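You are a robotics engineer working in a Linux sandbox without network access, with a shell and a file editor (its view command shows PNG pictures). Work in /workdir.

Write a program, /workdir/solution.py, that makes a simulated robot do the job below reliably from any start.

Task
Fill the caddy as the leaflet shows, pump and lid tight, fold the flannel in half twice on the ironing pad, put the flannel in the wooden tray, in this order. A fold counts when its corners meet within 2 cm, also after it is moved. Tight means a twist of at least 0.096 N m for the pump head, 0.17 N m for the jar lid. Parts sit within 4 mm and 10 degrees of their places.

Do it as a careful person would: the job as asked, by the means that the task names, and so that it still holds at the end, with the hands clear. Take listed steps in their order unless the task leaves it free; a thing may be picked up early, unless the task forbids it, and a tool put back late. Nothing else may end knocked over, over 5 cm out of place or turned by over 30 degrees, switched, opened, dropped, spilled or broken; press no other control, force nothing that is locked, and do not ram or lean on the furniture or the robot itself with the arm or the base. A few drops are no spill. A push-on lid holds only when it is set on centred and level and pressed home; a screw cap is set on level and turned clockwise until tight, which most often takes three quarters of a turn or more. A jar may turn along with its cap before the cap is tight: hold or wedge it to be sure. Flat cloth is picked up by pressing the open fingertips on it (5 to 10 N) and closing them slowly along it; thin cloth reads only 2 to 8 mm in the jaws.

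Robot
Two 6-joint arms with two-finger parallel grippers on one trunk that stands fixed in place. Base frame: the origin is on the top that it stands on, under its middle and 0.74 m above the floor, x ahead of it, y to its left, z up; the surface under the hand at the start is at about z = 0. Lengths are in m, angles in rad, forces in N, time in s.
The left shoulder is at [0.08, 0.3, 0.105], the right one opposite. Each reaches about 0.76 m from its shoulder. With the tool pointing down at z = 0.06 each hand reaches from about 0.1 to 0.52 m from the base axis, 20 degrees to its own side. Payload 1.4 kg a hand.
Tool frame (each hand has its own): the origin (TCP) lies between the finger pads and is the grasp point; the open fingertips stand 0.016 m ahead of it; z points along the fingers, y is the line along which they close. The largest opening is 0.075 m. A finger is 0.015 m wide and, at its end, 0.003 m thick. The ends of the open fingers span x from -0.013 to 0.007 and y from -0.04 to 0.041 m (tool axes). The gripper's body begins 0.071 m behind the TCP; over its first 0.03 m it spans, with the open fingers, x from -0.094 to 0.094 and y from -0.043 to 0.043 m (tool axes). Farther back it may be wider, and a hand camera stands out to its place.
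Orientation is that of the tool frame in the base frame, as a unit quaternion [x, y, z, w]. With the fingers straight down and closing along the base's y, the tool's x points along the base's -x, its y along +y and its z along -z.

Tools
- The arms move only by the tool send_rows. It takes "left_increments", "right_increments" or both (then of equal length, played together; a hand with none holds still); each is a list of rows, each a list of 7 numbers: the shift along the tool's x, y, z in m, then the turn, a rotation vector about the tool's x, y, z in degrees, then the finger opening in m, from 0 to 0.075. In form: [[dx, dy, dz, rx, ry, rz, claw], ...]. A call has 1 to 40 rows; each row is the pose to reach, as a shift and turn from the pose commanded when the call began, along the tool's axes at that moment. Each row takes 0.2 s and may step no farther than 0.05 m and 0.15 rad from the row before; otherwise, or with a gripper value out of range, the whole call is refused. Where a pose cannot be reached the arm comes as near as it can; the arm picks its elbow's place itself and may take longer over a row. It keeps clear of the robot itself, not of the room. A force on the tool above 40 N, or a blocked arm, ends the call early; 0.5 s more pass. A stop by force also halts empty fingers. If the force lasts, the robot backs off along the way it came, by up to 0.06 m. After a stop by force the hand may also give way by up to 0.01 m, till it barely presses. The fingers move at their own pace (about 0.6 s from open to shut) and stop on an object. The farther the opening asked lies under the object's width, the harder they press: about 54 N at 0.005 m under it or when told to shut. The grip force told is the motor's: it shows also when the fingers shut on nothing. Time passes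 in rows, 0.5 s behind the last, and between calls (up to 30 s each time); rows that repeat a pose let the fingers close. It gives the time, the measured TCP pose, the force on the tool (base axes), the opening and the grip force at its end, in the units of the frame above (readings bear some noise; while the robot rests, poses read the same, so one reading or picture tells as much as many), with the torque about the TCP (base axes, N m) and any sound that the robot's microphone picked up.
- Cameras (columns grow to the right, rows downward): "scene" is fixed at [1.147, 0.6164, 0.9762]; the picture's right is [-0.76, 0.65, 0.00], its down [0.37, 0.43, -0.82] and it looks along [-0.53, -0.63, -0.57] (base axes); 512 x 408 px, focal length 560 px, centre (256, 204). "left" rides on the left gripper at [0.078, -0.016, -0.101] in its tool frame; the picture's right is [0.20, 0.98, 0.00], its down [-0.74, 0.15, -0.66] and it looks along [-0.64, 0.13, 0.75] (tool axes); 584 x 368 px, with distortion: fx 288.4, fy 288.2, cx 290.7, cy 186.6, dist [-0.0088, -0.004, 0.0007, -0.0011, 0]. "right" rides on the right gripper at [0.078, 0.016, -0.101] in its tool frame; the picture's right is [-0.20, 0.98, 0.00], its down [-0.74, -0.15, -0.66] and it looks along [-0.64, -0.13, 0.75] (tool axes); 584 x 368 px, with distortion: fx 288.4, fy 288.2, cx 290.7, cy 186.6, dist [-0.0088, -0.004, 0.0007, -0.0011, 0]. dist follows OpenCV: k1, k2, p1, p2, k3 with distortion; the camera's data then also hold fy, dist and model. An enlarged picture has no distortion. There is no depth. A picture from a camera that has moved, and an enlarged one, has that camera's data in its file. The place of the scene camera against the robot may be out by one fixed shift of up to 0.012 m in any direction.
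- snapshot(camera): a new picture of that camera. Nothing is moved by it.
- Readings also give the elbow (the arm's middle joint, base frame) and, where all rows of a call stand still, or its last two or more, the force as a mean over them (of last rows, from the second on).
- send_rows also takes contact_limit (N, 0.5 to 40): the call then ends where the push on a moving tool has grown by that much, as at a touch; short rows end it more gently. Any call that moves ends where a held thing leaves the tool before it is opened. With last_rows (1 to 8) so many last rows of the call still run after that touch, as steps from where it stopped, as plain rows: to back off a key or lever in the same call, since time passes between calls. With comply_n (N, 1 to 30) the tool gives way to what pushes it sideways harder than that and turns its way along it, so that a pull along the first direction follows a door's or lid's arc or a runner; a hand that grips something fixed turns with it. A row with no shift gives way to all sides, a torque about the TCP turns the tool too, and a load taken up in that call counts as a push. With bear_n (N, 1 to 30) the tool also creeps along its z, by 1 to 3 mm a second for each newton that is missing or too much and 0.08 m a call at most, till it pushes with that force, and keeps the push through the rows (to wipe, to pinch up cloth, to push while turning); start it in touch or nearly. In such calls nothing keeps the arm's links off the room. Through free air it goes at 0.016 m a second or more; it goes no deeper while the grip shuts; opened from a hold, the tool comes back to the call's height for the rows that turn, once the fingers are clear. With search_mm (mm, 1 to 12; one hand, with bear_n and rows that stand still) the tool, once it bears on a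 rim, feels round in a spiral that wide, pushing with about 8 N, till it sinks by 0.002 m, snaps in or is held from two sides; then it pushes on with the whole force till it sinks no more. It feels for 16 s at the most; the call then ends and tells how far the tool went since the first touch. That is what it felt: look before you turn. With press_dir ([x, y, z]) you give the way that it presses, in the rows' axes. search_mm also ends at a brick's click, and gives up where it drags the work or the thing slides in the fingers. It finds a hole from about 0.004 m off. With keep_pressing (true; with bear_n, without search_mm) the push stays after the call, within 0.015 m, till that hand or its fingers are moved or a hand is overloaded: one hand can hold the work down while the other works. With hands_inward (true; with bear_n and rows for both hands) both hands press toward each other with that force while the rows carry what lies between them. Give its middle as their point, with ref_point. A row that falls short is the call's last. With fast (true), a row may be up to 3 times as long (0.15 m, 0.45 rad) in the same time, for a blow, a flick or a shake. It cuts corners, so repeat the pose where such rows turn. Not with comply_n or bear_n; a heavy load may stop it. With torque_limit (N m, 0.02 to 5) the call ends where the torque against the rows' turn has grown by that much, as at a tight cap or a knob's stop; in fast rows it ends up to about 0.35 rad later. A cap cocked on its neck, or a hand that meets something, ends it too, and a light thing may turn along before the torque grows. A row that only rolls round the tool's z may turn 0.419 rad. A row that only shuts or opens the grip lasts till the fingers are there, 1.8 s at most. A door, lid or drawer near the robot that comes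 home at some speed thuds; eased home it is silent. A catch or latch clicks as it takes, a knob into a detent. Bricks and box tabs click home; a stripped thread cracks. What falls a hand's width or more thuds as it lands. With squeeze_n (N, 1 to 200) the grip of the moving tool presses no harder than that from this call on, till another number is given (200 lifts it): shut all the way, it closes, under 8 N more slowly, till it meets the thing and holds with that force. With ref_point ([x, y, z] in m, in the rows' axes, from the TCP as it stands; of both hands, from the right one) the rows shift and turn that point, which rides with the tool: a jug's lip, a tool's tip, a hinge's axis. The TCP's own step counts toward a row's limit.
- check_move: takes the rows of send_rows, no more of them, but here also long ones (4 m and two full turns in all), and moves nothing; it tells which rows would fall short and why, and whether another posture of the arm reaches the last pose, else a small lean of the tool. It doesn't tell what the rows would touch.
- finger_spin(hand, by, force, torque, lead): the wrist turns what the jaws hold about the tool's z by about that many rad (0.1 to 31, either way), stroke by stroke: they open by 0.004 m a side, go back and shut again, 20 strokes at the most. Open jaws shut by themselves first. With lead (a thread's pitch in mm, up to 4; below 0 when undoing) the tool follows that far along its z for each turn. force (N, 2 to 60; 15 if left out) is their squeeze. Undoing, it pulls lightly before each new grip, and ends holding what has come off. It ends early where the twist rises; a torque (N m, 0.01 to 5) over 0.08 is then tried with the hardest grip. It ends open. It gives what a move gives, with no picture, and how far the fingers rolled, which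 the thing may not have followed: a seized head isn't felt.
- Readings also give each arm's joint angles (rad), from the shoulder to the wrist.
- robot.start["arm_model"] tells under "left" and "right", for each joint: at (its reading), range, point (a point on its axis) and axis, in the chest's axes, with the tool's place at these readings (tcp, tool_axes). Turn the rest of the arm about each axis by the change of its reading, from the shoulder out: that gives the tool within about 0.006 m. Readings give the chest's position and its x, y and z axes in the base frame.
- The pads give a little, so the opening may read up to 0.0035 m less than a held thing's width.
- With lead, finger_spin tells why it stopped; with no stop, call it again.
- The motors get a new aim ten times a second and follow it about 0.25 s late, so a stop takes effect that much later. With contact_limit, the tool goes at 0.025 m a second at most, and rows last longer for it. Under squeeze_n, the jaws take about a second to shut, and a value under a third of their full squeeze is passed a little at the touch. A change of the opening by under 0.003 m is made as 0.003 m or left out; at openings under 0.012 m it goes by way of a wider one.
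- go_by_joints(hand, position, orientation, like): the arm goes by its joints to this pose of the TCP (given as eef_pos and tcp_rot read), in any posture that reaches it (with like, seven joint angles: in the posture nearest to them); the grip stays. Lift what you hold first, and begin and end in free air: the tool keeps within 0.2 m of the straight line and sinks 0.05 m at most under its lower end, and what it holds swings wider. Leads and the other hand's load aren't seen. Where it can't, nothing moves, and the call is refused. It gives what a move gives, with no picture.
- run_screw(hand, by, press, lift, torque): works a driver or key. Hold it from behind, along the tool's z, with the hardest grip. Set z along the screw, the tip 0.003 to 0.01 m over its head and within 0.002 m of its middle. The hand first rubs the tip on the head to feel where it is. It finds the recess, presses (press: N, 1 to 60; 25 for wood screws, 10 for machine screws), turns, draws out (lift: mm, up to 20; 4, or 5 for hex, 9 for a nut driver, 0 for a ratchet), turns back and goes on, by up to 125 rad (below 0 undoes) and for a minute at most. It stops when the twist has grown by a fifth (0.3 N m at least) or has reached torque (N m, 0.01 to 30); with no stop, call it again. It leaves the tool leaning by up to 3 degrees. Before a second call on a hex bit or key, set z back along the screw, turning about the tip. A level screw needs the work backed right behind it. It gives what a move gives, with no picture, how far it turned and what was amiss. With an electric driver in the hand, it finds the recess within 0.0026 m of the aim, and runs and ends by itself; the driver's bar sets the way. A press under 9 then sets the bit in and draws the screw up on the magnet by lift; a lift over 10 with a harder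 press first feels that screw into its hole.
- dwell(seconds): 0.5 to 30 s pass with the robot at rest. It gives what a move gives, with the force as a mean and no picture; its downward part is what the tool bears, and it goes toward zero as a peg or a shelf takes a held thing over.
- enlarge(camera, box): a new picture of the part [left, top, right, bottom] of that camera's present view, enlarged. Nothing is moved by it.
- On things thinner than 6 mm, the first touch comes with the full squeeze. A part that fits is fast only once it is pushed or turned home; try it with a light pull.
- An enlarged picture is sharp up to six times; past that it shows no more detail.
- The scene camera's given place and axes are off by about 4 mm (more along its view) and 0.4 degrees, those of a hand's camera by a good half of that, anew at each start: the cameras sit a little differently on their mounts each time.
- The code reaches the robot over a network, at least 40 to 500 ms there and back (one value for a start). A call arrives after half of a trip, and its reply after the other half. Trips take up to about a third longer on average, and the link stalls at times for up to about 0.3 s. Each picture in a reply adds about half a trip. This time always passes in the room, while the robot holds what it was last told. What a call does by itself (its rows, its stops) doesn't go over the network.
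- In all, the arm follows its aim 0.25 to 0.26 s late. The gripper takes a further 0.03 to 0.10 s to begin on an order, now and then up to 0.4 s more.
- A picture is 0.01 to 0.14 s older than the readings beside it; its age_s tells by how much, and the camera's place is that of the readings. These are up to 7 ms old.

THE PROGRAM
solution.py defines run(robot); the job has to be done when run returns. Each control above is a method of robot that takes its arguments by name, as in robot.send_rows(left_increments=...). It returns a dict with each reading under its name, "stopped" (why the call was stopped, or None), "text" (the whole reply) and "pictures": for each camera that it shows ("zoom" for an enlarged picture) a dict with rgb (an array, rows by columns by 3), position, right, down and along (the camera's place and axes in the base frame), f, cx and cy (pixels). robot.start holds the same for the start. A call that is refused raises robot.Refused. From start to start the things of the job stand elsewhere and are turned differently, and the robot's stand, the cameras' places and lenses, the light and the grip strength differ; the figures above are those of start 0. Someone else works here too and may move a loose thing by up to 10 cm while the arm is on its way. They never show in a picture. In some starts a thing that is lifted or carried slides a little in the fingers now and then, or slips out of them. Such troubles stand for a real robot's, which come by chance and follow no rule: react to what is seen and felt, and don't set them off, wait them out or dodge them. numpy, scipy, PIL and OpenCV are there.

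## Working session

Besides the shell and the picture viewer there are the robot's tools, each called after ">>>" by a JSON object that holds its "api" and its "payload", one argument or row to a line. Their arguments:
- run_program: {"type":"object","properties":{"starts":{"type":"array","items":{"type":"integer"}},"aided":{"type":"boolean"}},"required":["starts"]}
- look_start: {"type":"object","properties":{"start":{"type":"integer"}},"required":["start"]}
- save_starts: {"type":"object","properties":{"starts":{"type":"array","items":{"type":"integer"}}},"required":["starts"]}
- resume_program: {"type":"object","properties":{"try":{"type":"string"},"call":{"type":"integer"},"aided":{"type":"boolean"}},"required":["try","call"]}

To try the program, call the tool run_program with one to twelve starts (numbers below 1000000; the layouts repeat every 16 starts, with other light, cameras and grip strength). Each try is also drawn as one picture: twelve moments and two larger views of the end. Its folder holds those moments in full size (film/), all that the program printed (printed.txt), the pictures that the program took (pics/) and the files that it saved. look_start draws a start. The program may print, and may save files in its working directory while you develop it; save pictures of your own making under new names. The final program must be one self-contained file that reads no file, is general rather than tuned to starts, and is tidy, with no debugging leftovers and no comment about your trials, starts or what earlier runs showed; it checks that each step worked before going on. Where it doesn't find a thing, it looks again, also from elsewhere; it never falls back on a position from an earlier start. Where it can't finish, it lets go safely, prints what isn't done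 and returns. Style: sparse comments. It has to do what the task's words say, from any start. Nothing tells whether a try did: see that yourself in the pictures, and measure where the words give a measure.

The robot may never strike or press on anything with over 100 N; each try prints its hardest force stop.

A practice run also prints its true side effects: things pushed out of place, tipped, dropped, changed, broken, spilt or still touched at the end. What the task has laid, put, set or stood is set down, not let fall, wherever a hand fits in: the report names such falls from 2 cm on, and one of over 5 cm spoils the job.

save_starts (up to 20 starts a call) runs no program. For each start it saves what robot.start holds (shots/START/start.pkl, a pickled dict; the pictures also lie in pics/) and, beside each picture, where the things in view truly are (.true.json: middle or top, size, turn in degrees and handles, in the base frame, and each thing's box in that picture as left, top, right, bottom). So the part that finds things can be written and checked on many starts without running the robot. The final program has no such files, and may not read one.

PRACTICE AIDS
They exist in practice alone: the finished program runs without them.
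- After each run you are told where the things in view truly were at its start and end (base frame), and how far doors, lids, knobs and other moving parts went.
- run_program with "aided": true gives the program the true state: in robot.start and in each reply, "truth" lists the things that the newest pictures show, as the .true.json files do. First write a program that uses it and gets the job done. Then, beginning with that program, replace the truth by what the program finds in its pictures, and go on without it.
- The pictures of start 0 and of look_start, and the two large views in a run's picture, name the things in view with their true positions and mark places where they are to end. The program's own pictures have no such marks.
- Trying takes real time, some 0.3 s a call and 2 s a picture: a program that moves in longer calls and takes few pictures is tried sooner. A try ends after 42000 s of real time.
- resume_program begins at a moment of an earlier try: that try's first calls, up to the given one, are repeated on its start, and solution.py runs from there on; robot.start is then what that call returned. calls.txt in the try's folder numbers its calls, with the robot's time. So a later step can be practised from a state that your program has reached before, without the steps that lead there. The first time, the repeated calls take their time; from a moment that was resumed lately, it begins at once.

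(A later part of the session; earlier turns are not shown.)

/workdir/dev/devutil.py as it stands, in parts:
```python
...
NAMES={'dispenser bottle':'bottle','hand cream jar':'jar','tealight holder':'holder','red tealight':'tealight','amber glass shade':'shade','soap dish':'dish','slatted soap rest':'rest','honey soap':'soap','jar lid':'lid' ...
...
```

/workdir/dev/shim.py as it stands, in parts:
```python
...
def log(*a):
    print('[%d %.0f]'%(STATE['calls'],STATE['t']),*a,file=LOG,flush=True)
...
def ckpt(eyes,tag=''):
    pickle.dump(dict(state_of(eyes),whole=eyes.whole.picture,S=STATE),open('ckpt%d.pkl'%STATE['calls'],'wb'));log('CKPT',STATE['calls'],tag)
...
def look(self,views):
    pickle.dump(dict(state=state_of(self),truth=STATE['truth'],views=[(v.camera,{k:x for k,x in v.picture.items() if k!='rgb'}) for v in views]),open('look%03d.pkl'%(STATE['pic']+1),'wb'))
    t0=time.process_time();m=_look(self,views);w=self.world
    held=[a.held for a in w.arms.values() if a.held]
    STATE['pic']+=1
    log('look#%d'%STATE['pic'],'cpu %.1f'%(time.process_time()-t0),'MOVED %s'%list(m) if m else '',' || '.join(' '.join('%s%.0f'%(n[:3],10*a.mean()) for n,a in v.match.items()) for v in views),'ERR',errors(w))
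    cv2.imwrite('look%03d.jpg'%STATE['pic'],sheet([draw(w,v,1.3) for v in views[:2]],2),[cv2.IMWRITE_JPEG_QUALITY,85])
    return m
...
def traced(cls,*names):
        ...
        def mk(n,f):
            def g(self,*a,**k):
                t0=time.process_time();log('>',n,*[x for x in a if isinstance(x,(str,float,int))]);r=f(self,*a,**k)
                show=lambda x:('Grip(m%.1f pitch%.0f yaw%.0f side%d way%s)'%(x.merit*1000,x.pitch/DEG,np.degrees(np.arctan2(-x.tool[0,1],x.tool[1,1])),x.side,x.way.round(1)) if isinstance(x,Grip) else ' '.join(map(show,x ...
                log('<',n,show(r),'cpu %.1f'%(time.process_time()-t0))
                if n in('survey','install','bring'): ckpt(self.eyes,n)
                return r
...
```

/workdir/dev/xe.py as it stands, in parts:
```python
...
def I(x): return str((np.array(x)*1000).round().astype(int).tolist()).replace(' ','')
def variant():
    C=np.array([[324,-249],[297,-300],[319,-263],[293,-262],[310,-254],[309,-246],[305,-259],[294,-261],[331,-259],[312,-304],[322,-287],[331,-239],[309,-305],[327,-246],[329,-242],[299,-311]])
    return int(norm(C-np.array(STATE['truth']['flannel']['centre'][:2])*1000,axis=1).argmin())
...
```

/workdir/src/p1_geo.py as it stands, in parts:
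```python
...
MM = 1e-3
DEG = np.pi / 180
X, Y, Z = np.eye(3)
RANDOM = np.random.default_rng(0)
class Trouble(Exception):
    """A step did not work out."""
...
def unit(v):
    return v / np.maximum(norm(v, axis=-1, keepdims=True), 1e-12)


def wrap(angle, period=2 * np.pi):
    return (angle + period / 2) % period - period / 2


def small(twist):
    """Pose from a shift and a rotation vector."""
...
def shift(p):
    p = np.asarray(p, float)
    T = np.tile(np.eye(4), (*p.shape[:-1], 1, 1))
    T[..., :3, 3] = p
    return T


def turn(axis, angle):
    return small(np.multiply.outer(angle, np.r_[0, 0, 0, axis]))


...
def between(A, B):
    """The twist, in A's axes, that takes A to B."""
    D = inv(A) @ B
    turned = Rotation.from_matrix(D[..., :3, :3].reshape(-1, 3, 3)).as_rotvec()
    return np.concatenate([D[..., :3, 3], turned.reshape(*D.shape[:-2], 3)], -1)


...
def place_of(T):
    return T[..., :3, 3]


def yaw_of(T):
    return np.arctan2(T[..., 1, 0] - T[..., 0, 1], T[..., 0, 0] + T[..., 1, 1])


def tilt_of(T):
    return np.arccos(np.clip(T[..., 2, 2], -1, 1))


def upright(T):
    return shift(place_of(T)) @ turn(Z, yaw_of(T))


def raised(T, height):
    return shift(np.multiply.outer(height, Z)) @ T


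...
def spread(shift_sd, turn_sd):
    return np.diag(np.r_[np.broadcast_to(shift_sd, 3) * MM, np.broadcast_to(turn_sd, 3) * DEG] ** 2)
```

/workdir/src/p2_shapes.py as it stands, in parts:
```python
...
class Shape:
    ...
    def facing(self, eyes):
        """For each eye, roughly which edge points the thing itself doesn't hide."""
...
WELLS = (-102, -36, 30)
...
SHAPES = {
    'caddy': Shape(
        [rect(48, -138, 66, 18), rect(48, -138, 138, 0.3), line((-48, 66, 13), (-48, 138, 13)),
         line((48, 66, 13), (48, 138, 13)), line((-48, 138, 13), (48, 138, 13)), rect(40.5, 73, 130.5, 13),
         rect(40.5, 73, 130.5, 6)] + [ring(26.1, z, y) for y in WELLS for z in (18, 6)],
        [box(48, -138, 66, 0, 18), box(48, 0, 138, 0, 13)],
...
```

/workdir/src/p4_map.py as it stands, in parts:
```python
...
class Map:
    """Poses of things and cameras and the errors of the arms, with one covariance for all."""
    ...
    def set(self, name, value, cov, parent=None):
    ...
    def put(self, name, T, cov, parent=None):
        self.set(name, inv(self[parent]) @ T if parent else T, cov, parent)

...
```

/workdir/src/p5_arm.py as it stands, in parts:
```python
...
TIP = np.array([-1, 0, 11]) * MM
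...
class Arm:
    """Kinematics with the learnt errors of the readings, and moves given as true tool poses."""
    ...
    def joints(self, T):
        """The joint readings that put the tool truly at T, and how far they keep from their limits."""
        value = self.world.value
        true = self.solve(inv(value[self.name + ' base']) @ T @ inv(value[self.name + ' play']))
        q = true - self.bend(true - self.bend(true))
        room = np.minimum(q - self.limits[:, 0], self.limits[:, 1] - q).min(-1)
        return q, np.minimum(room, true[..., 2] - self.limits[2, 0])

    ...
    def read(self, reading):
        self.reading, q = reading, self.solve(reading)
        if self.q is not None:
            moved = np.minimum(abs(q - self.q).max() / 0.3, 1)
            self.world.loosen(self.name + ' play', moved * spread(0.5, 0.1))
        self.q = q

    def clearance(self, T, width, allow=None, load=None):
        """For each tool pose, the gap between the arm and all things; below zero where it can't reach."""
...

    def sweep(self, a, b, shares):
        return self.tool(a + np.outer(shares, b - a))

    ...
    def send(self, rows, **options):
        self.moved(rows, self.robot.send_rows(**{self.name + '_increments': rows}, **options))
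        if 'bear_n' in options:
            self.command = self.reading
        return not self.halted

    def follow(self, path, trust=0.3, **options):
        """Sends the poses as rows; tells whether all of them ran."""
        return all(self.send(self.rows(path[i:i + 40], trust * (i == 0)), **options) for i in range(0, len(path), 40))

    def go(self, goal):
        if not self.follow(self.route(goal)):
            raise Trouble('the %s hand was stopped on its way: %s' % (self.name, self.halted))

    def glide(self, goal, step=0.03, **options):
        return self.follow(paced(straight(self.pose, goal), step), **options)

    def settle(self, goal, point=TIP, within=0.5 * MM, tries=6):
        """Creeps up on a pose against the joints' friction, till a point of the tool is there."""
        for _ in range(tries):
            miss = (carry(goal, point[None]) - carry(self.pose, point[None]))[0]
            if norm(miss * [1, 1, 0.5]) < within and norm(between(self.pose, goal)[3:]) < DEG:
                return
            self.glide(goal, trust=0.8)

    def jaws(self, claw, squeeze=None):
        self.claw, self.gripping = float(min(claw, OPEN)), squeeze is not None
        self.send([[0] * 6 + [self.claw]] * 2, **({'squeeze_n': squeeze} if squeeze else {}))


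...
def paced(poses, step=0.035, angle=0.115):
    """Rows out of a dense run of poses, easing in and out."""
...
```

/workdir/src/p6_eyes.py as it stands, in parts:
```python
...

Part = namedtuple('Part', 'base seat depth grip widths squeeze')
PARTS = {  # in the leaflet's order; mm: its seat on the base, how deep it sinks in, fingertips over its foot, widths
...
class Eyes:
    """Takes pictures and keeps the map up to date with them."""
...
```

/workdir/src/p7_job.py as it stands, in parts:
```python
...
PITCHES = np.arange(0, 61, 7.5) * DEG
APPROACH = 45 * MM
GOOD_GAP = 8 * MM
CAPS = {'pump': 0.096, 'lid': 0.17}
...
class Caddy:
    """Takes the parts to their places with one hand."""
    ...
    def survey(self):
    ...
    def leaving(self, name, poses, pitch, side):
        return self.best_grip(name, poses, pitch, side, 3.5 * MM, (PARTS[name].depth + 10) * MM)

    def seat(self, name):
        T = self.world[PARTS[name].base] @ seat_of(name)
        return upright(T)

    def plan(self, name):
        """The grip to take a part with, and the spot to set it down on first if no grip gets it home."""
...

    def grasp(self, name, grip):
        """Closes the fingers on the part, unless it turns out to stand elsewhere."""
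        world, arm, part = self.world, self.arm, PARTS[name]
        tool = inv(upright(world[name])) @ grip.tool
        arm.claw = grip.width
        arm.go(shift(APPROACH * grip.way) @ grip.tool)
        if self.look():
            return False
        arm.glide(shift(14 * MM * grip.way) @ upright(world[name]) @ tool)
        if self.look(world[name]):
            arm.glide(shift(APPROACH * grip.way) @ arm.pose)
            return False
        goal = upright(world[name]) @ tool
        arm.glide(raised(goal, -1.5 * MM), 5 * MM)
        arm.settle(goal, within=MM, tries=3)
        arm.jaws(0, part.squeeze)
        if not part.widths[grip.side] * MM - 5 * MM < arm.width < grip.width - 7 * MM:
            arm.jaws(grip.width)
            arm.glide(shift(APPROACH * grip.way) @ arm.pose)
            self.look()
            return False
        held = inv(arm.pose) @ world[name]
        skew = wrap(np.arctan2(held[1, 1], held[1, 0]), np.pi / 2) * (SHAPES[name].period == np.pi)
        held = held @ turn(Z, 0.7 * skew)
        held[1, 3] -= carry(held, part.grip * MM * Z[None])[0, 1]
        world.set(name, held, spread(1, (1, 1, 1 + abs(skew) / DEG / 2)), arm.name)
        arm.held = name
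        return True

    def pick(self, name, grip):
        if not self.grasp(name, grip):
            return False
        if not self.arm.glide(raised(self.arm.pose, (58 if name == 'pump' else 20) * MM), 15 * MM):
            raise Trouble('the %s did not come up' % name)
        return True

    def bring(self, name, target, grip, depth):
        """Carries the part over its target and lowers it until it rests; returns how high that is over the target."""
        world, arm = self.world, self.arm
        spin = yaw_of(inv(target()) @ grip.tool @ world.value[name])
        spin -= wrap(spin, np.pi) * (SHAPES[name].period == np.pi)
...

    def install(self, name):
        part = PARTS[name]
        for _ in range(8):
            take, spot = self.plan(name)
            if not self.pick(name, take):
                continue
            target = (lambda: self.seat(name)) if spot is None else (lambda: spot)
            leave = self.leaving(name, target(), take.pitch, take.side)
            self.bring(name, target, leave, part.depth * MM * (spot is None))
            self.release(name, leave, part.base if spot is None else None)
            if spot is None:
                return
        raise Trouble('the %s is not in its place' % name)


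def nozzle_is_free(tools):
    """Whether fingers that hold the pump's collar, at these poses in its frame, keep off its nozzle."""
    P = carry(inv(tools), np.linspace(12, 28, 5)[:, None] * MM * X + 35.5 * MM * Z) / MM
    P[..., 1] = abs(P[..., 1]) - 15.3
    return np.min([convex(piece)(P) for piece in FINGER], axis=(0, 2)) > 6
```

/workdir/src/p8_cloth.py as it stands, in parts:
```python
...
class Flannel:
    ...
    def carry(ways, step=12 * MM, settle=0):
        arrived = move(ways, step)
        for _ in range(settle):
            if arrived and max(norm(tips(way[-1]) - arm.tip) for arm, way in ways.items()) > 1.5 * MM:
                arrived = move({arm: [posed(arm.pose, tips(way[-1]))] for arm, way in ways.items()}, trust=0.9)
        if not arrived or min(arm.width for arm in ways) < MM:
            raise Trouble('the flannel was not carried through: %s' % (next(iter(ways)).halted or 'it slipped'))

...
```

```bash
cd /workdir; sed -n '/^def experiment/,$p' runs/010_start3/solution.py | head -70; cut -c1-170 runs/010_start3/log.txt | grep -v 'look#' | head -120
```

```text
def experiment(robot):
    world,eyes,arm,left=resume(robot,'/workdir/runs/009_start3/ckpt70.pkl')
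    C=Caddy(world,eyes,arm)
    arm.glide(raised(arm.pose,.02));C.look(C.seat('bottle'))
    rng=np.random.default_rng(0);out=[]
    base=arm.reading.copy();cmd=[arm.command.copy()]
    def play(offs,**kw):
        P=shift(np.array(offs)*MM)@base
        rows=between(cmd[0],P);rows=np.c_[rows[:,:3],rows[:,3:]/DEG,np.zeros(len(P))].tolist()
        r=robot.send_rows(right_increments=rows,**kw);arm.take(r);cmd[0]=P[-1]
        return between(P[-1],arm.reading),(place_of(arm.reading)-place_of(P[-1]))*1000
    a=np.arange(8)
    V={'one':[[0,0,0]],'slow':None,
       'updown':[[0,0,8],[0,0,5],[0,0,2.5],[0,0,0]],
       'slant':[[5,3,8],[2.5,1.5,5],[1,.6,2.5],[0,0,0]],
       'slantslow':[[5,3,8]]+[[5*t,3*t,8*t] for t in np.linspace(.85,0,7)],
       'spiral':np.c_[np.cos(a*2.4),np.sin(a*2.4),np.cos(a*np.pi)*1.3]*(7-a[:,None])*.5,
       'circle':np.c_[np.cos(a*np.pi/2),np.sin(a*np.pi/2),2+0*a]*(7-a[:,None])*.5}
    for k,v in V.items():
        E=[];d0=np.zeros(3)
        for i in range(12):
            d=rng.normal(size=3)*[.8,.8,.3]
            E.append(np.r_[play(d+np.array(v) if v is not None else np.linspace(d0,d,7)[1:])[::-1][0]]);d0=d
        E=np.array(E);print(k,'mean',E.mean(0).round(2),'sd',E.std(0).round(2))
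    arm.command=cmd[0]
    def goal(h,off=(0,0,0)): return shift(np.array(off)*MM)@raised(shift(place_of(C.seat('bottle')))@turn(Z,yaw_of(world['bottle'])),h)@inv(world.value['bottle'])
    for off in ((2,0,0),(0,-2.5,0),(-2,2,0)):
        arm.glide(goal(.016,off),6*MM);C.look(C.seat('bottle'));arm.glide(goal(.014,off),6*MM)
        t=STATE['t'];arm.send([[0]*7]*2,bear_n=8,search_mm=5,press_dir=(-arm.command[2,:3]).tolist())
        C.look(C.seat('bottle'));print(off,'t %.1f'%(STATE['t']-t),(inv(C.seat('bottle'))@world['bottle'])[:3,3]*1000,tr('bottle','bamboo'),[l for l in arm.reply['text'].split('\n') if not l.startswith(('left','right','time','chest'))])
        arm.glide(raised(arm.pose,.018),6*MM)
[71 74]    send_rows 2 {} r p[ 230.9 -716.1   92. ] F[-1.4  3.4 -1.8] M[-0.07 -0.02  0.  ] w49.3 g33  
[74 76]    send_rows 1 {} r p[ 229.6 -715.7   89.7] F[ 2.7 -4.1 -0.1] M[ 0.02  0.01 -0.02] w49.3 g33  
[75 76]    send_rows 1 {} r p[ 230.  -715.5   89.2] F[ 0.3 -1.  -1. ] M[-0.05 -0.01 -0.05] w49.3 g34  
[76 77]    send_rows 1 {} r p[ 230.4 -714.3   88.6] F[ 1.2 -1.4 -1.2] M[0.03 0.03 0.01] w49.3 g33  
[77 78]    send_rows 1 {} r p[ 229.3 -714.9   88.1] F[-0.4  0.4 -2.3] M[-0.01  0.   -0.03] w49.3 g34  
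[78 79]    send_rows 1 {} r p[ 230.1 -714.5   88.1] F[-4.1  6.  -3.3] M[-0.06 -0.06  0.02] w49.3 g33  
[79 80]    send_rows 1 {} r p[ 229.3 -715.    88.5] F[-0.4  0.  -2. ] M[ 0.   -0.02  0.  ] w49.3 g33  
[80 80]    send_rows 1 {} r p[ 230.1 -714.5   88.5] F[-1.1 -1.6 -0.7] M[ 0.01 -0.03  0.  ] w49.3 g33  
[81 81]    send_rows 1 {} r p[ 230.1 -715.6   88.7] F[-3.6  6.4 -3.3] M[-0.08 -0.01 -0.01] w49.3 g33  
[82 82]    send_rows 1 {} r p[ 230.8 -715.2   88.9] F[-0.2  0.8 -1.3] M[ 0.   -0.03  0.02] w49.3 g33  
[83 83]    send_rows 1 {} r p[ 229.6 -715.9   88.6] F[-0.5  0.3 -1.8] M[ 0.01  0.01 -0.04] w49.3 g33  
[84 84]    send_rows 1 {} r p[ 229.4 -715.8   88.6] F[ 0.7 -0.8 -0.5] M[ 0.01 -0.02 -0.01] w49.3 g33  
[85 85]    send_rows 1 {} r p[ 230.8 -714.3   87.9] F[-0.3  0.4 -1.1] M[-0.01 -0.04  0.02] w49.3 g33  
[86 86]    send_rows 6 {} r p[ 230.  -714.7   87.8] F[-0.5 -0.9 -1.9] M[ 0.03 -0.01 -0.03] w49.3 g33  
[87 88]    send_rows 6 {} r p[ 230.1 -714.9   87.8] F[-0.5  0.8 -2.9] M[ 0.   -0.01 -0.01] w49.3 g33  
[88 90]    send_rows 6 {} r p[ 230.4 -713.7   86.9] F[ 0.  -1.5 -0.2] M[-0.01 -0.02  0.02] w49.3 g33  
[89 92]    send_rows 6 {} r p[ 229.6 -714.3   87. ] F[ 0.4  0.4 -1.3] M[ 0.02 -0.02  0.  ] w49.3 g32  
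[90 94]    send_rows 6 {} r p[ 230.6 -713.6   87. ] F[ 1.  -1.2 -0.7] M[ 0.02 -0.03 -0.02] w49.3 g33  
[91 95]    send_rows 6 {} r p[ 229.7 -714.3   87. ] F[ 2.3 -4.3  0. ] M[ 0.02 -0.01 -0.03] w49.3 g33  
[92 97]    send_rows 6 {} r p[ 229.2 -714.    86.5] F[-0.1 -0.5 -1.1] M[ 0.02 -0.01 -0.02] w49.3 g34  
[93 99]    send_rows 6 {} r p[ 230.  -714.4   86.9] F[-0.6  1.3 -2.5] M[ 0.01  0.   -0.04] w49.3 g33  
[94 101]    send_rows 6 {} r p[ 229.9 -715.8   88.9] F[ 1.3 -4.3 -0.3] M[0.05 0.01 0.01] w49.3 g33  
[95 103]    send_rows 6 {} r p[ 230.  -714.9   87.8] F[-0.1  0.1 -0.8] M[ 0.02 -0.03  0.01] w49.3 g33  
[96 104]    send_rows 6 {} r p[ 230.6 -714.6   87.9] F[ 0.8 -1.2 -0.1] M[-0.01  0.02  0.01] w49.3 g33  
[97 106]    send_rows 6 {} r p[ 229.4 -713.9   86.5] F[ 2.2 -5.7  0.1] M[0.1  0.05 0.01] w49.3 g33  
[98 108]    send_rows 4 {} r p[ 230.1 -714.6   89.2] F[-0.8  1.8 -1.2] M[ 0.03  0.06 -0.03] w49.3 g33  
[99 109]    send_rows 4 {} r p[ 228.8 -714.5   87.7] F[ 0.7 -0.8 -0.4] M[-0.01  0.   -0.01] w49.3 g34  
[100 110]    send_rows 4 {} r p[ 229.7 -712.7   86.7] F[ 1.3 -2.4  0. ] M[ 0.04 -0.03  0.02] w49.3 g33  
[101 112]    send_rows 4 {} r p[ 229.9 -714.9   89.6] F[-0.2 -0.3 -1.6] M[ 0.01 -0.01  0.02] w49.3 g33  
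[102 113]    send_rows 4 {} r p[ 228.5 -714.2   87.4] F[ 0.9 -2.  -1.7] M[0.05 0.   0.01] w49.3 g33  
[103 115]    send_rows 4 {} r p[ 230.  -714.7   90.5] F[ 0.  -0.8 -0.3] M[ 0.02 -0.01  0.  ] w49.3 g33  
[104 116]    send_rows 4 {} r p[ 229.4 -713.7   87.2] F[ 3.5 -6.4  0.2] M[0.05 0.   0.02] w49.3 g33  
[105 118]    send_rows 4 {} r p[ 229.6 -714.8   90.2] F[-0.6 -0.6 -0.8] M[ 0.06 -0.03  0.03] w49.3 g33  
[106 119]    send_rows 4 {} r p[ 230.2 -715.4   89.1] F[-0.4 -0.5 -1.2] M[ 0.05  0.   -0.04] w49.3 g34  
[107 120]    send_rows 4 {} r p[ 229.  -713.6   86.1] F[ 0.3 -1.  -0.6] M[ 0.02 -0.03 -0.03] w49.3 g33  
[108 122]    send_rows 4 {} r p[ 229.2 -714.1   86.3] F[-2.4  4.9 -2.7] M[-0.04 -0.03 -0.02] w49.3 g33  
[109 123]    send_rows 4 {} r p[ 229.  -715.5   88.2] F[ 0.5 -0.3 -0.5] M[0.03 0.01 0.01] w49.3 g33  
[110 125]    send_rows 4 {} r p[ 228.8 -713.9   84.1] F[ 2.6 -3.4  1. ] M[ 0.07  0.02 -0.04] w49.3 g33  
[111 126]    send_rows 4 {} r p[ 230.2 -714.2   87.2] F[ 1.2 -1.1 -0.8] M[ 0.03  0.02 -0.02] w49.3 g33  
[112 128]    send_rows 4 {} r p[ 231.3 -714.5   90.5] F[ 3.5 -5.8  0.3] M[0.09 0.05 0.  ] w49.3 g33  
[113 129]    send_rows 4 {} r p[ 230.7 -713.2   86.8] F[-1.  -0.4 -1.4] M[-0.02 -0.03  0.  ] w49.3 g33  
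[114 130]    send_rows 4 {} r p[ 231.1 -713.9   87.7] F[ 0.8 -1.4 -1.5] M[ 0.02  0.03 -0.02] w49.3 g34  
[115 132]    send_rows 4 {} r p[ 230.1 -713.8   87.2] F[ 1.7 -1.  -0.8] M[ 0.   -0.02 -0.05] w49.3 g33  
[116 133]    send_rows 4 {} r p[ 230.3 -713.6   87.6] F[-0.6  1.1 -1.8] M[ 0.04 -0.01 -0.01] w49.3 g33  
[117 135]    send_rows 4 {} r p[ 229.  -714.5   88.6] F[-1.4  3.9 -2.5] M[0.01 0.02 0.  ] w49.3 g33  
[118 136]    send_rows 4 {} r p[ 229.6 -713.9   88.3] F[ 1.8 -2.5  0.3] M[ 0.02  0.01 -0.02] w49.3 g33  
[119 138]    send_rows 4 {} r p[ 230.6 -713.3   88.8] F[-0.3 -1.6  0.2] M[ 0.    0.01 -0.06] w49.3 g33  
[120 139]    send_rows 4 {} r p[ 229.5 -713.2   86.9] F[0.  0.2 0.5] M[ 0.05  0.02 -0.04] w49.3 g34  
[121 140]    send_rows 4 {} r p[ 231.3 -714.4   90.1] F[ 0.5  0.3 -0.8] M[ 0.01  0.   -0.02] w49.3 g33  
[122 143]    send_rows 8 {} r p[ 230.5 -714.    87.7] F[ 0.5 -0.6 -1.2] M[ 0.04  0.01 -0.01] w49.3 g34  
[123 145]    send_rows 8 {} r p[ 230.6 -715.2   90.4] F[ 1.5 -3.5  1.4] M[ 0.04  0.04 -0.02] w49.3 g33  
[124 147]    send_rows 8 {} r p[ 230.4 -714.    88.8] F[ 0.2 -0.8 -1.2] M[0.02 0.04 0.  ] w49.3 g33  
[125 149]    send_rows 8 {} r p[ 229.6 -714.1   86.5] F[ 0.9 -0.8 -1. ] M[ 0.02  0.01 -0.03] w49.3 g33  
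[126 151]    send_rows 8 {} r p[ 231.5 -714.5   88.5] F[-1.7  0.5 -2.3] M[-0.05  0.01  0.02] w49.3 g33  
[127 154]    send_rows 8 {} r p[ 228.1 -713.5   86.5] F[ 0.9 -0.3 -1.1] M[ 0.03  0.   -0.02] w49.3 g34  
[128 156]    send_rows 8 {} r p[ 229.4 -714.3   88.6] F[ 0.4 -1.6  0.2] M[ 0.04 -0.01 -0.01] w49.3 g33  
[129 158]    send_rows 8 {} r p[ 230.3 -713.5   87.3] F[ 1.5 -1.1 -1. ] M[ 0.   -0.01 -0.04] w49.3 g33  
[130 160]    send_rows 8 {} r p[ 231.4 -713.6   89.3] F[ 0.5  0.7 -0.5] M[ 0.03 -0.01 -0.05] w49.3 g33  
[131 162]    send_rows 8 {} r p[ 229.9 -713.1   86.8] F[ 0.9 -0.9 -0.8] M[ 0.02  0.03 -0.01] w49.3 g33  
[132 165]    send_rows 8 {} r p[ 230.2 -714.3   88.1] F[ 0.3  0.2 -1.2] M[ 0.02  0.02 -0.03] w49.3 g33  
[133 167]    send_rows 8 {} r p[ 231.  -715.7   90. ] F[ 0.5 -0.8 -0.9] M[ 0.    0.   -0.06] w49.3 g33  
[134 169]    send_rows 8 {} r p[ 229.8 -715.9   87.6] F[-0.1 -0.5 -1.4] M[-0.01  0.01 -0.02] w49.3 g34  
[135 171]    send_rows 8 {} r p[ 228.4 -714.5   85.9] F[-0.2 -0.4 -1.3] M[0.01 0.02 0.  ] w49.3 g33  
[136 174]    send_rows 8 {} r p[ 228.9 -713.8   87.2] F[ 1.  -0.8 -1.8] M[-0.02 -0.01  0.  ] w49.3 g33  
[137 176]    send_rows 8 {} r p[ 229.  -715.3   87.9] F[ 2.7 -4.9  0.8] M[0.03 0.06 0.01] w49.3 g33  
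[138 178]    send_rows 8 {} r p[ 230.  -714.5   87.2] F[-0.1 -0.8 -0.5] M[0.01 0.01 0.02] w49.3 g33  
[139 180]    send_rows 8 {} r p[ 230.5 -714.8   87. ] F[ 0.3 -0.8 -1.2] M[ 0.    0.04 -0.01] w49.3 g33  
[140 182]    send_rows 8 {} r p[ 228.7 -713.9   86.2] F[ 0.2  1.2 -1.3] M[0.01 0.02 0.02] w49.3 g33  
[141 185]    send_rows 8 {} r p[ 228.9 -715.4   87.3] F[ 0.9  0.5 -1.4] M[0.   0.01 0.02] w49.3 g34  
[142 187]    send_rows 8 {} r p[ 230.7 -714.7   87.2] F[-2.   4.7 -2.8] M[-0.04 -0.03  0.02] w49.3 g33  
[143 189]    send_rows 8 {} r p[ 228.5 -714.6   87.5] F[ 1.8 -4.   0.4] M[ 0.05  0.03 -0.02] w49.3 g33  
[144 191]    send_rows 8 {} r p[ 229.3 -711.9   85.8] F[-0.4  0.3 -2.3] M[ 0.   -0.01  0.01] w49.3 g34  
[145 193]    send_rows 8 {} r p[ 229.7 -714.    86.9] F[ 0.1  0.2 -1.7] M[0.02 0.03 0.01] w49.3 g33  
[146 196]    send_rows 8 {} r p[ 229.6 -714.3   87.4] F[ 0.7 -0.6 -0.9] M[ 0.02 -0.01  0.03] w49.3 g33  
[147 198]    send_rows 8 {} r p[ 231.6 -714.3   87.4] F[ 0.8 -1.  -0.5] M[ 0.01  0.02 -0.05] w49.3 g33  
[148 200]    send_rows 8 {} r p[ 228.7 -714.8   88.4] F[ 0.4 -0.6 -1. ] M[0.04 0.06 0.  ] w49.3 g33  
[149 202]    send_rows 8 {} r p[ 230.1 -713.8   88.2] F[-0.3 -1.1 -0.6] M[0.01 0.03 0.  ] w49.3 g33  
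[150 204]    send_rows 8 {} r p[ 228.6 -715.3   87.9] F[ 0.3 -0.2 -0.4] M[-0.01  0.03  0.01] w49.3 g33  
[151 207]    send_rows 8 {} r p[ 228.4 -713.2   87.5] F[ 0.2 -1.4 -0.7] M[ 0.02 -0.02  0.  ] w49.3 g33  
[152 209]    send_rows 8 {} r p[ 228.9 -714.8   88.7] F[ 1.1 -0.7 -0.5] M[0.04 0.02 0.01] w49.3 g33  
[153 211]    send_rows 8 {} r p[ 228.7 -716.4   88.5] F[ 0.5 -1.2 -0.9] M[ 0.02  0.01 -0.01] w49.3 g33  
[154 213]    send_rows 8 {} r p[ 230.7 -714.5   89.1] F[ 1.4 -1.2 -0.3] M[0.03 0.   0.03] w49.3 g33  
[155 216]    send_rows 8 {} r p[ 229.1 -712.1   87.4] F[ 0.7  0.2 -1.2] M[ 0.02  0.04 -0.01] w49.3 g33  
[156 218]    send_rows 8 {} r p[ 229.1 -711.7   87.1] F[ 1.2 -2.7 -1. ] M[-0.01  0.    0.03] w49.3 g33  
[157 220]    send_rows 8 {} r p[ 228.3 -713.6   89.8] F[ 0.  -0.3 -0.7] M[-0.04  0.02  0.02] w49.3 g33  
[158 221]    send_rows 4 {} r p[ 231.8 -716.4   76.2] F[ 0.  -0.5 -0.8] M[0.   0.01 0.03] w49.3 g34  
[161 223]    send_rows 2 {} r p[ 232.4 -715.9   76.2] F[-1.2 -1.  -0.9] M[0.   0.   0.01] w49.3 g33  
[162 228]    send_rows 2 {'bear_n': 8, 'search_mm': 5, 'press_dir': [0.39, -0.01, 0.92]} r p[ 230.  -723.    67.4] F[ 0.4  0.3 -0.4] M[0.01 0.02 0.03] w49.3 g32 stopped i
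[165 231]    send_rows 6 {} r p[ 228.9 -720.    77.9] F[-1.2  0.9 -1.5] M[-0.02  0.01 -0.01] w49.3 g32  
[166 232]    send_rows 2 {} r p[ 231.7 -720.6   82.4] F[-1.   3.  -1.6] M[-0.07  0.    0.01] w49.3 g32  
[169 233]    send_rows 2 {} r p[ 232.4 -719.4   74. ] F[-1.   2.3 -1.6] M[ 0.05 -0.04 -0.02] w49.3 g32  
[170 250]    send_rows 2 {'bear_n': 8, 'search_mm': 5, 'press_dir': [0.43, -0.01, 0.9]} r p[ 232.7 -725.5   65.5] F[-2.7  6.1 10.2] M[-0.06  0.18 -0.05] w48.7 g30  the ri
[173 255]    send_rows 5 {} r p[ 234.7 -725.2   67.2] F[-1.6  1.9  4.4] M[-0.05  0.06 -0.03] w48.7 g30  
[174 257]    send_rows 5 {} r p[ 237.2 -713.9   68.5] F[ 1.9 -4.5  3. ] M[ 0.1   0.11 -0.01] w48.7 g30  
[177 260]    send_rows 4 {} r p[ 233.7 -711.2   69.4] F[-0.2 -0.2  0.8] M[-0.04  0.03 -0.05] w48.7 g30  
[178 277]    send_rows 2 {'bear_n': 8, 'search_mm': 5, 'press_dir': [0.55, -0.06, 0.83]} r p[ 229.2 -711.3   66.4] F[ 1.1 -1.4  6.4] M[-0.05 -0.07  0.05] w48.0 g30  the r
[181 283]    send_rows 6 {} r p[ 222.2 -699.1   67.1] F[ 0.9 -2.4  2. ] M[ 0.03 -0.03 -0.01] w48.0 g30  
```

```bash
cd /workdir; cat dev/sim.py | head -80; grep -n "bear_n" runs/030_start49/log.txt | head -12 | cut -c1-260; grep -n -A4 "nip r" runs/030_start49/log.txt | head -12 | cut -c1-260
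```

```text
"kinematic dry run: perfect arms, no pictures"
exec(open('/workdir/dev/t6.py').read().split("if __name__")[0])
def why(a,tt,wd):
    g=a.clearance(tt,wd,dict(pad=1,flannel=1,tray=.004));T=tt[g.argmin()];q=a.joints(T)[0];fr=a.true_frames(q);o=[b for b in a.world.arms.values() if b is not a][0]
    parts={'hand':carry(T,a.body_skin)};parts.update({'link%d'%i:carry(fr[j],p) for i,(j,p) in enumerate(LINK_SKINS)})
    r=[(convex(pc)(P).min(),n,'piece%d'%k) for n,P in parts.items() for k,pc in enumerate(o.pieces())]+[(np.hypot(P[:,0],P[:,1]).min()-.025,n,'post') for n,P in parts.items()]
    b=min(r);return '%.0f %s %s'%(b[0]*1000,*b[1:]),(a.joints(tt)[0][a.joints(tt)[1].argmin()]/DEG).round()
class Dry:
    def __init__(s,w): s.w=w;s.n=0
    def send_rows(s,**k):
        r=dict(stopped=None,text='')
        for n,a in s.w.arms.items():
            T=a.command;wd=a.width
            if n+'_increments' in k:
                rows=np.array(k[n+'_increments'],float);json.dumps(k);P=small(rows[:,:6]*([1]*3+[DEG]*3));D=between(np.vstack([np.eye(4)[None],P[:-1]]),P)
                assert len(rows)<=40 and norm(D[:,:3],axis=1).max()<.05 and norm(D[:,3:],axis=1).max()<.15,(norm(D[:,:3],axis=1).max(),norm(D[:,3:],axis=1).max())
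                Ts=a.command@P;T=Ts[-1];wd=max(rows[-1,6],.008);s.n+=len(rows)*.2+.7
                q=a.solve(Ts);tt=a.tool(q);room=a.joints(tt)[1].min();gap=a.clearance(tt,wd,dict(pad=1,flannel=1,tray=.004)).min()
                if room<.05 or gap<.004: print('   ',n,s.where,'room %.2f gap %.0f'%(room,gap*1000),place_of(T),why(a,tt,wd))
            r.update({n+'_gripper_width':wd,n+'_tcp_rot':Rotation.from_matrix(T[:3,:3]).as_quat(),n+'_eef_pos':T[:3,3]})
        return r
class NoOutline:
    def corner(s,g,*a): return at_height(g,0)
for st in eval(sys.argv[1]+','):
    w,E,R,L=truemap(st);rb=Dry(w);R.robot=L.robot=rb;t0=time.time()
    f=[t for t in json.load(open(f'shots/{st}/pics/000_scene.true.json'))['things'] if t['name']=='flannel'][0];c=np.array(f['own_corners']);d=c[0]-c[3]+c[1]-c[2]
    w.set('flannel',shift(c.mean(0)*[1,1,0])@turn(Z,np.arctan2(d[1],d[0]))@shift(-CORNERS.mean(0)*MM),ON_TABLE)
    if 'tray' not in w.things: w.set('tray',shift([.3,.1,0]),ON_TABLE)
    for n,p in PARTS.items(): w.set(n,seat_of(n),ON_TABLE,p.base)
    F=Flannel(w,E,R,L);F.look=lambda a:None;F.outline=lambda *a:NoOutline();m=place_of(w['flannel'])
    print(st)
    rb.where='clear';F.stand_clear();rb.where='f1';F.first_fold();rb.where='clear';F.stand_clear();u,v=F.axes;m=m+(np.clip(.225-m[0]+.138,.03,.07)-.07)*u
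    rb.where='f2';F.second_fold(NoOutline(),m,np.array([.145,.29]));rb.where='clear';F.stand_clear()
    rb.where='tray';NoOutline.extent=lambda s,*a:[m+.045*v];F.to_tray(NoOutline());F.stand_clear();print('   sim %.0f s, cpu %.0f'%(rb.n,time.time()-t0),flush=True)
25:[28 44]    send_rows 8 {'bear_n': 6, 'press_dir': [0.52, 0.01, 0.86], 'squeeze_n': 40} l p[ 404.4 -158.8   45.6] F[ 1.1 -2.7  6. ] M[-0.11  0.11 -0.06] w66.9 g0  
26:[29 47]    send_rows 9 {'bear_n': 6, 'press_dir': [0.53, 0.02, 0.85], 'squeeze_n': 40} l p[ 392.3 -186.2   45. ] F[ 1.1 -0.2  7.5] M[-0.04  0.08  0.03] w5.0 g48  
31:[33 53]    send_rows 8 {'bear_n': 6, 'press_dir': [0.06, -0.04, 1.0], 'squeeze_n': 40} r p[ 440.3 -388.5   42.8] F[ 1.5 -1.1  6.1] M[0.05 0.25 0.04] w57.0 g0  
32:[34 55]    send_rows 8 {'bear_n': 6, 'press_dir': [0.07, -0.05, 1.0], 'squeeze_n': 40} r p[ 417.7 -391.6   43.6] F[ 0.2 -0.8  7. ] M[0.   0.06 0.02] w4.3 g43  
65:[62 95]    send_rows 8 {'bear_n': 8, 'press_dir': [0.1, -0.03, 0.99], 'squeeze_n': 40} r p[ 304.1 -428.2   42.9] F[ 1.  -0.3  8.7] M[-0.09  0.16  0.04] w74.8 g0  
66:[63 98]    send_rows 10 {'bear_n': 8, 'press_dir': [0.1, -0.02, 0.99], 'squeeze_n': 40} r p[ 303.4 -396.7   46.1] F[-1.8 -1.2 12.2] M[0.1  0.09 0.05] w10.9 g36  
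92:[85 129]    send_rows 8 {'bear_n': 8, 'press_dir': [-0.01, 0.49, 0.87], 'squeeze_n': 40} l p[ 243.8 -215.2   60.1] F[ 1.8 -2.6  7.3] M[ 0.32  0.09 -0.03] w69.8 g0  
93:[86 133]    send_rows 10 {'bear_n': 8, 'press_dir': [-0.02, 0.5, 0.87], 'squeeze_n': 40} l p[ 260.6 -259.    49.4] F[0.7 2.2 8.1] M[ 0.01 -0.04 -0.02] w12.4 g32  
33:[34 55] @ nip r [-21,1] w4.3
34-[35 56]    send_rows 1 {} l p[ 392.5 -186.4   45.8] F[-2.7  5.1  1.5] M[ 0.02 -0.04 -0.01] w5.0 g48 r p[ 413.5 -390.    45.8] F[-1.2  0.6  0.8] M[ 0.02 -0.04  0.02] w4.3 g42  
35-[36 58]    send_rows 7 {} l p[ 449.4 -172.3   45.8] F[ 1.4 -5.5  4.1] M[0.08 0.08 0.09] w5.0 g48 r p[ 479.2 -382.6   53.9] F[-4.2  0.9 -0.4] M[ 0.   -0.11 -0.01] w4.3 g44  
36-[37 59]    send_rows 2 {} l p[ 462.  -162.5   50.7] F[-5.1  4.3 -1.9] M[-0.04 -0.07  0.09] w5.0 g49 r p[ 482.4 -380.1   56.6] F[-7.   2.9 -2.6] M[-0.04 -0.1  -0.02] w4.3 g43  
37-[38 59] # held [[499,-413,37],[470,-168,30],[219,-167,25],[253,-444,25]]
--
67:[63 98] @ nip r [2,28] w10.9
68-[64 99]    send_rows 2 {} r p[ 304.9 -393.3   51.2] F[-0.7  2.4  4.5] M[-0.01  0.09  0.07] w8.9 g34  
69-[65 100]    send_rows 5 {} r p[ 302.  -438.2   53.6] F[-3.1  1.3 -0.4] M[0.05 0.03 0.1 ] w8.5 g36  
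70-[66 100] # held [[267,-444,66],[229,-214,47],[223,-203,25],[281,-460,25]]
71-[66 100] CKPT 66 
```

```bash
cd /workdir; cp -r src src_bak_030; python - <<'E'
import re
def sub(f,a,b):
    s=open(f).read();assert s.count(a)==1,(f,a,s.count(a));open(f,'w').write(s.replace(a,b))
s=open('src/p6_eyes.py').read()
i=s.index("Part = namedtuple");j=s.index("LOOSE =")
s=s[:i]+'''# In the leaflet's order; mm. A part sinks into its base by depth, the last stretch (rim) as a close fit of that
# radius, which is negative where it goes over its base. The fingertips hold it at grip over its foot.
Part = namedtuple('Part', 'base seat depth rim radius grip widths squeeze')
PARTS = {
    'bottle': Part('caddy', (0, WELLS[0], 6), 12, 12, 25, 40, [50], 40),
    'pump': Part('bottle', (0, 0, 87), 58, 11, -12, 4, [30.6], 35),
    'jar': Part('caddy', (0, WELLS[1], 6), 12, 12, 25, 16, [50], 40),
    'lid': Part('jar', (0, 0, 32), 10, 10, -24, 3.5, [52], 40),
    'holder': Part('caddy', (0, WELLS[2], 6), 12, 12, 25, 15.5, [50], 35),
    'dish': Part('caddy', (0, 101.7, 6), 7, 7, 47, 8.5, [55], 35),
    'rest': Part('dish', (0, 0, 10.5), 5.5, 5.5, 40, 7.5, [45], 25),
    'tealight': Part('holder', (0, 0, 26), 7, 7, 19, 8, [38], 12),
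    'soap': Part('rest', (0, 0, 16), 0, 0, 0, 4, [42, 65], 15),
    'shade': Part('holder', (0, 0, 27), 14, 6, -23, 26, [51], 20)}
'''+s[j:]
open('src/p6_eyes.py','w').write(s)

sub('src/p5_arm.py','''    def jaws(self, claw''','''    def steal_up(self, goal, within=0.6 * MM, point=TIP, tries=4):
        """Comes down on a pose with every joint always moving the same way, so that their friction can be allowed for."""
        shares = np.array([1, 1, 0.8, 0.6, 0.4, 0.2, 0.07, 0])
        q = self.joints(raised(goal, 7 * MM * shares))[0] + np.outer(shares, (0.01, 0, 0, 0, 0.02, 0.02))
        for trust in (0.5, 1, 0.7, 0.6)[:tries]:
            self.follow(self.tool(q), trust)
            if self.miss(goal, point) < within:
                return

    def miss(self, goal, point=TIP):
        return norm((carry(goal, point[None]) - carry(self.pose, point[None])) * [1, 1, 0.5])

    def press(self, rows, force, **options):
        return self.send(rows, bear_n=force, press_dir=(-self.command[2, :3]).tolist(), **options)

    def jaws(self, claw''')
sub('src/p5_arm.py','''            miss = (carry(goal, point[None]) - carry(self.pose, point[None]))[0]
            if norm(miss * [1, 1, 0.5]) < within and''','''            if self.miss(goal, point) < within and''')

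s=open('src/p7_job.py').read()
i=s.index("    def grasp(");j=s.index("    def sweep(")
s=s[:i]+'''    def grasp(self, name, grip):
        """Closes the fingers on the part, unless it turns out to stand elsewhere."""
        world, arm, part = self.world, self.arm, PARTS[name]
        tool = inv(upright(world[name])) @ grip.tool
        arm.claw = grip.width
        arm.go(shift(APPROACH * grip.way) @ grip.tool)
        if self.look():
            return False
        arm.glide(shift(14 * MM * grip.way) @ upright(world[name]) @ tool, 8 * MM)
        if self.look(world[name]):
            arm.glide(shift(APPROACH * grip.way) @ arm.pose)
            return False
        goal = upright(world[name]) @ tool
        arm.glide(goal, 3 * MM, trust=0.8)
        if arm.miss(goal) > 2 * MM:
            arm.steal_up(goal, 1.5 * MM, tries=2)
        arm.jaws(0, part.squeeze)
        if not part.widths[grip.side] * MM - 5 * MM < arm.width < grip.width - 7 * MM:
            arm.jaws(grip.width)
            arm.glide(shift(APPROACH * grip.way) @ arm.pose)
            self.look()
            return False
        held = inv(arm.pose) @ world[name]
        skew = wrap(np.arctan2(held[1, 1], held[1, 0]), np.pi / 2) * (SHAPES[name].period == np.pi)
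        held = held @ turn(Z, 0.7 * skew)
        held[1, 3] -= carry(held, part.grip * MM * Z[None])[0, 1]
        world.set(name, held, spread(1, (1, 1, 1 + abs(skew) / DEG / 2)), arm.name)
        arm.held = name
        return True

    def pick(self, name, grip):
        if not self.grasp(name, grip):
            return False
        if not self.arm.glide(raised(self.arm.pose, (58 if name == 'pump' else 20) * MM), 15 * MM):
            raise Trouble('the %s did not come up' % name)
        return True

    def holding(self, T):
        """The tool poses that put the held part at T."""
        return T @ inv(self.world.value[self.arm.held])

    def bring(self, part, target):
        """Carries the held part to its target and lowers it until it rests there."""
        arm = self.arm
        for _ in range(3):
            arm.go(self.holding(raised(target(), (part.depth + 16) * MM)))
            if not self.look():
                break
        if part.depth > part.rim:
            arm.glide(self.holding(raised(target(), (part.depth + 5) * MM)), 5 * MM)
            self.look(target())
            arm.glide(self.holding(raised(target(), (part.depth + 2) * MM)), trust=0.8)
        for attempt in range(6):
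            if self.lower(part, target, RANDOM.normal(size=3) * [1, 1, 0] * min(0.4 * attempt, 1.2)):
                return
            arm.glide(self.holding(raised(target(), (part.rim + 12) * MM)), 6 * MM, trust=0)
        raise Trouble('the %s does not go into its place' % arm.held)

    def lower(self, part, target, aside, funnel=1):
        """Dips one edge of the part past the rim, draws it against the rim's side and then levels it."""
        world, arm, name = self.world, self.arm, self.arm.held
        lean = funnel * min(8 * DEG, 4 / max(abs(part.radius), 1)) * bool(part.rim)
        dip = lean * abs(part.radius)

        def tool(lead, ahead, height, share):
            p = aside + funnel * np.sign(part.radius) * ahead * lead + (part.rim + height) * Z
            return self.holding(target() @ shift(p * MM) @ turn(np.cross(Z, lead), share * lean))

        def room(lead):
            T = tool(lead, 0, 1, 1)
            return (min(arm.clearance(T, arm.width, {part.base: 4 * MM}), GOOD_GAP)
                    + 20 * MM * min(arm.joints(raised(T, 0.015))[1], 0.25))

        def height():
            return (inv(target()) @ world[name])[2, 3] / MM

        lead = max(unit(np.array([(1., 1, 0), (1, -1, 0), (-1, 1, 0), (-1, -1, 0)])), key=room)
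        start, foot = (-2, dip + 4, 1), place_of(world.value[name])
        arm.glide(raised(tool(lead, *start), 5 * MM), 8 * MM)
        for attempt in range(4):
            self.look(target())
            if attempt and arm.miss(tool(lead, *start), foot) < (0.8 if part.rim else 1.5) * MM:
                break
            arm.steal_up(tool(lead, *start), 0.7 * MM, foot, 3)
        keys = np.array([start, (-2, 0.5, 1), (2.5, -1, 1), (1, -3, 0.3), (0, -4, 0)]) if part.rim else np.array([start, (0, 0, 0)])
        rows = np.transpose([np.interp(np.arange(1, 3 * len(keys) - 2) / 3, range(len(keys)), key) for key in keys.T])
        arm.follow([tool(lead, *row) for row in rows], 0.9)
        aim = part.rim + keys[-1, 1]
        while aim > -2.5 and height() - aim < 4:
            aim = max(aim - 3.5, -2.5)
            arm.follow([tool(lead, 0, aim - part.rim + above, 0) for above in (1.5, 0)], 0)
        self.look(target())
        return height() < (part.rim - 3 if name in CAPS else 2.5)

    def release(self, name, grip, base):
        world, arm = self.world, self.arm
        arm.jaws(grip.width)
        T, arm.held = upright(world[name]), None
        T[2, 3] = max(self.seat(name)[2, 3], T[2, 3] * (name in CAPS)) if base else 0
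        world.put(name, T, spread((1.5, 1.5, 1.5), (2, 2, 2)) if base else spread((2, 2, 0.03), (0.02, 0.02, 3)), base)
        arm.glide(shift(APPROACH * grip.way) @ arm.pose, 15 * MM)
        self.look(T)

    def twist(self, angle, force, limit):
        """Turns the held cap clockwise while bearing down on it."""
        world, arm = self.world, self.arm
        cap, still = world[arm.held], [[0] * 6 + [arm.claw]]
        axis = shift(place_of(self.seat(arm.held)) * [1, 1, 0] + cap[2, 3] * Z) @ turn(Z, yaw_of(cap))
        shares = np.linspace(0, 1, 200)
        path = axis @ turn(Z, -angle * shares) @ small(np.outer(np.maximum(1 - 5 * shares, 0), between(axis, cap)))
        rows = arm.rows(paced(self.holding(path), angle=0.1), 1)
        arm.press(still * 6 + rows, force, torque_limit=limit)
        turned = (yaw_of(cap) - yaw_of(world[arm.held]) + 0.3) % (2 * np.pi) - 0.3
        self.loaded = arm.reply
        arm.press(still * 9, 1)
        return turned

'''+s[j:]
i=s.index("    def install(");j=s.index("def nozzle_is_free")
s=s[:i]+'''    def facing(self, name, place, grip):
        """The target for the held part, turned about its axis to suit the grip."""
        spin = yaw_of(inv(place()) @ grip.tool @ self.world.value[name])
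        spin -= wrap(spin, np.pi) * (SHAPES[name].period == np.pi)
        return lambda: place() @ turn(Z, spin)

    def install(self, name):
        part = PARTS[name]
        for _ in range(8):
            take, spot = self.plan(name)
            if not self.pick(name, take):
                continue
            if spot is not None:
                leave = self.leaving(name, spot, take.pitch, take.side)
                self.bring(part._replace(depth=0, rim=0, radius=0), self.facing(name, lambda: spot, leave))
                self.release(name, leave, None)
                continue
            leave = self.leaving(name, self.seat(name), take.pitch, take.side)
            if name in CAPS:
                angle, leave = self.sweep(name, [take.pitch], True)
            self.bring(part, self.facing(name, lambda: self.seat(name), leave))
            if name in CAPS:
                return self.screw(name, angle, leave)
            return self.release(name, leave, part.base)
        raise Trouble('the %s is not in its place' % name)


'''+s[j:]
open('src/p7_job.py','w').write(s)
E
cat > dev/xg.py <<'E'
def rel(a,b):
    T={NAMES.get(n,'pump' if n=='pump head' else n):t for n,t in STATE['truth'].items()};A,B=T[a],T[b]
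    return '%s y%.0f t%.0f z%.0f | %s y%.0f t%.0f z%.0f | dyaw %.0f'%(a,A['yaw'],A['tilt'],A['foot_top_z'][1]*1000,b,B['yaw'],B['tilt'],B['foot_top_z'][1]*1000,(A['yaw']-B['yaw'])%360)
def caddy_at(): return I(STATE['truth']['bamboo caddy']['centre'][:2])+'%.0f'%STATE['truth']['bamboo caddy']['yaw']
_lower=Caddy.lower
def lower(self,part,target,aside,funnel=1):
    name=self.arm.held
    def one(aside,funnel):
        t=STATE['t'];ok=_lower(self,part,target,aside,funnel);T=inv(target())@self.world[name]
        log('@ LOW',name,'fun%d'%funnel,'off%.1f'%norm(aside),'OK' if ok else 'FAIL',(T[:3,3]*1000).round(1),'tilt%.1f'%(tilt_of(T)/DEG),'%.0fs'%(STATE['t']-t),caddy_at());return ok
    if part.rim and name not in STATE.setdefault('tested',[]) and STATE.get('tests'):
        STATE['tested'].append(name)
        for fun,off in STATE['tests']:
            a=RANDOM.uniform(0,7)+STATE['t'];one(off*np.array([np.cos(a),np.sin(a),0]),fun)
            self.arm.glide(self.holding(raised(target(),(part.rim+12)*MM)),6*MM,trust=0)
    return one(aside,funnel)
Caddy.lower=lower
def screw(self,name,angle,grip):
    base=PARTS[name].base;total=0
    for force in STATE['forces'][name]:
        t=self.twist(angle,force,STATE['limit']);total+=t;r=self.loaded;self.look(self.seat(name))
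        log('@ TW',name,'N%d'%force,'%.0f/%.0f sum %.0f'%(t/DEG,angle/DEG,total/DEG),'F',r['right_wrist_force'],'M',r['right_torque'],r['stopped'] or '',rel(name,base),caddy_at())
        self.release(name,grip,base);T=inv(self.seat(name))@self.world[name]
        log('@   free',rel(name,base),'map',(T[:3,3]*1000).round(1),'yaw %.0f'%(yaw_of(self.world[name])/DEG+90));ckpt(self.eyes)
        if force==STATE['forces'][name][-1]: break
        for _ in range(3):
            angle,grip=self.sweep(name,PITCHES[1:6])
            if self.grasp(name,grip): break
Caddy.screw=screw
def experiment(robot):
    world=Map();eyes=Eyes(robot,world);R,L=Arm(robot,'right',world),Arm(robot,'left',world);V=variant()
    C=Caddy(world,eyes,R);C.survey();log('@ V',V)
    if V<6:
        STATE.update(limit=(.3,.6)[V%2],forces=dict(pump=[4,5,5,10,15,22],lid=[4,5,5,5,10,15,20,25]))
        names=('bottle','pump','jar','lid') if V<4 else ('jar','lid','bottle','pump')
    else:
        STATE['tests']=[(0,0),(1,2)];names=('bottle','holder','tealight','shade') if V%2 else ('jar','dish','rest','soap','holder')
    for n in names: C.install(n)
    log('@ DONE')
E
sed -i "s/if n in('survey','install','bring')/if n in('survey','install','bring')/" dev/shim.py; dev/mk.sh dev/devutil.py dev/shim.py dev/xe.py dev/xg.py; cat dev/t6.py | head -40
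```

```text
exec(open('/workdir/dev/lib.py').read())
def truemap(st):
    s=pickle.load(open(f'shots/{st}/start.pkl','rb'))
    w=Map();E=Eyes(Fake(s),w)
    R=Arm(Fake(s),'right',w);L=Arm(Fake(s),'left',w)
    P=truth_poses(json.load(open(f'shots/{st}/pics/000_scene.true.json'))['things'])
    for n,T in P.items(): w.set(n,T,ON_TABLE)
    w.put('pump',P['pump'],ON_TABLE,'block')
    return w,E,R,L
show=lambda x:'m%.0f p%.0f y%.0f s%d'%(x.merit*1000,x.pitch/DEG,np.degrees(np.arctan2(-x.tool[0,1],x.tool[1,1])),x.side)
def tele(R,T):
    R.read(R.frames(R.joints(T)[0])[-1])
def route(R,T):
    t0=time.time()
    try: p=R.route(T)
    except Trouble:
        load=carry(R.world.value[R.held],SHAPES[R.held].skin) if R.held else None
        p=[];print('FAIL',R.clearance(np.array([R.pose,T]),R.width,load=load),R.q,R.joints(T))
    tele(R,T);return '%d(%.1fs)'%(len(p),time.time()-t0)
if __name__=='__main__':
  for st in map(int,sys.argv[1:]):
    w,E,R,L=truemap(st);C=Caddy(w,E,R);t0=time.time()
    print('start',st,place_of(w['caddy']),place_of(w['leaflet']) if 'leaflet' in w.things else None,[route(R,T) for T in C.vantages()])
    for n,p in PARTS.items():
        if n not in w.things: print(n,'missing');w.set(n,seat_of(n),ON_TABLE,p.base);continue
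        while 1:
            a,spot=C.plan(n);R.claw=R.width=a.width;r1=route(R,shift(APPROACH*a.way)@a.tool)
            tele(R,a.tool);w.put(n,w[n],ON_TABLE,'right');R.held=n;tele(R,raised(a.tool,.058 if n=='pump' else .02))
            S=C.seat(n) if spot is None else spot
            b=C.leaving(n,S,a.pitch,a.side);r2=route(R,raised(b.tool,(p.depth+16)*MM));tele(R,b.tool);w.put(n,w[n],ON_TABLE,p.base if spot is None else None);R.held=None
            tele(R,shift(APPROACH*b.way)@b.tool)
            print('  %-8s'%n,show(a),'->',show(b),'' if spot is None else place_of(spot),r1,r2)
            if spot is None: break
    print(time.time()-t0)
```

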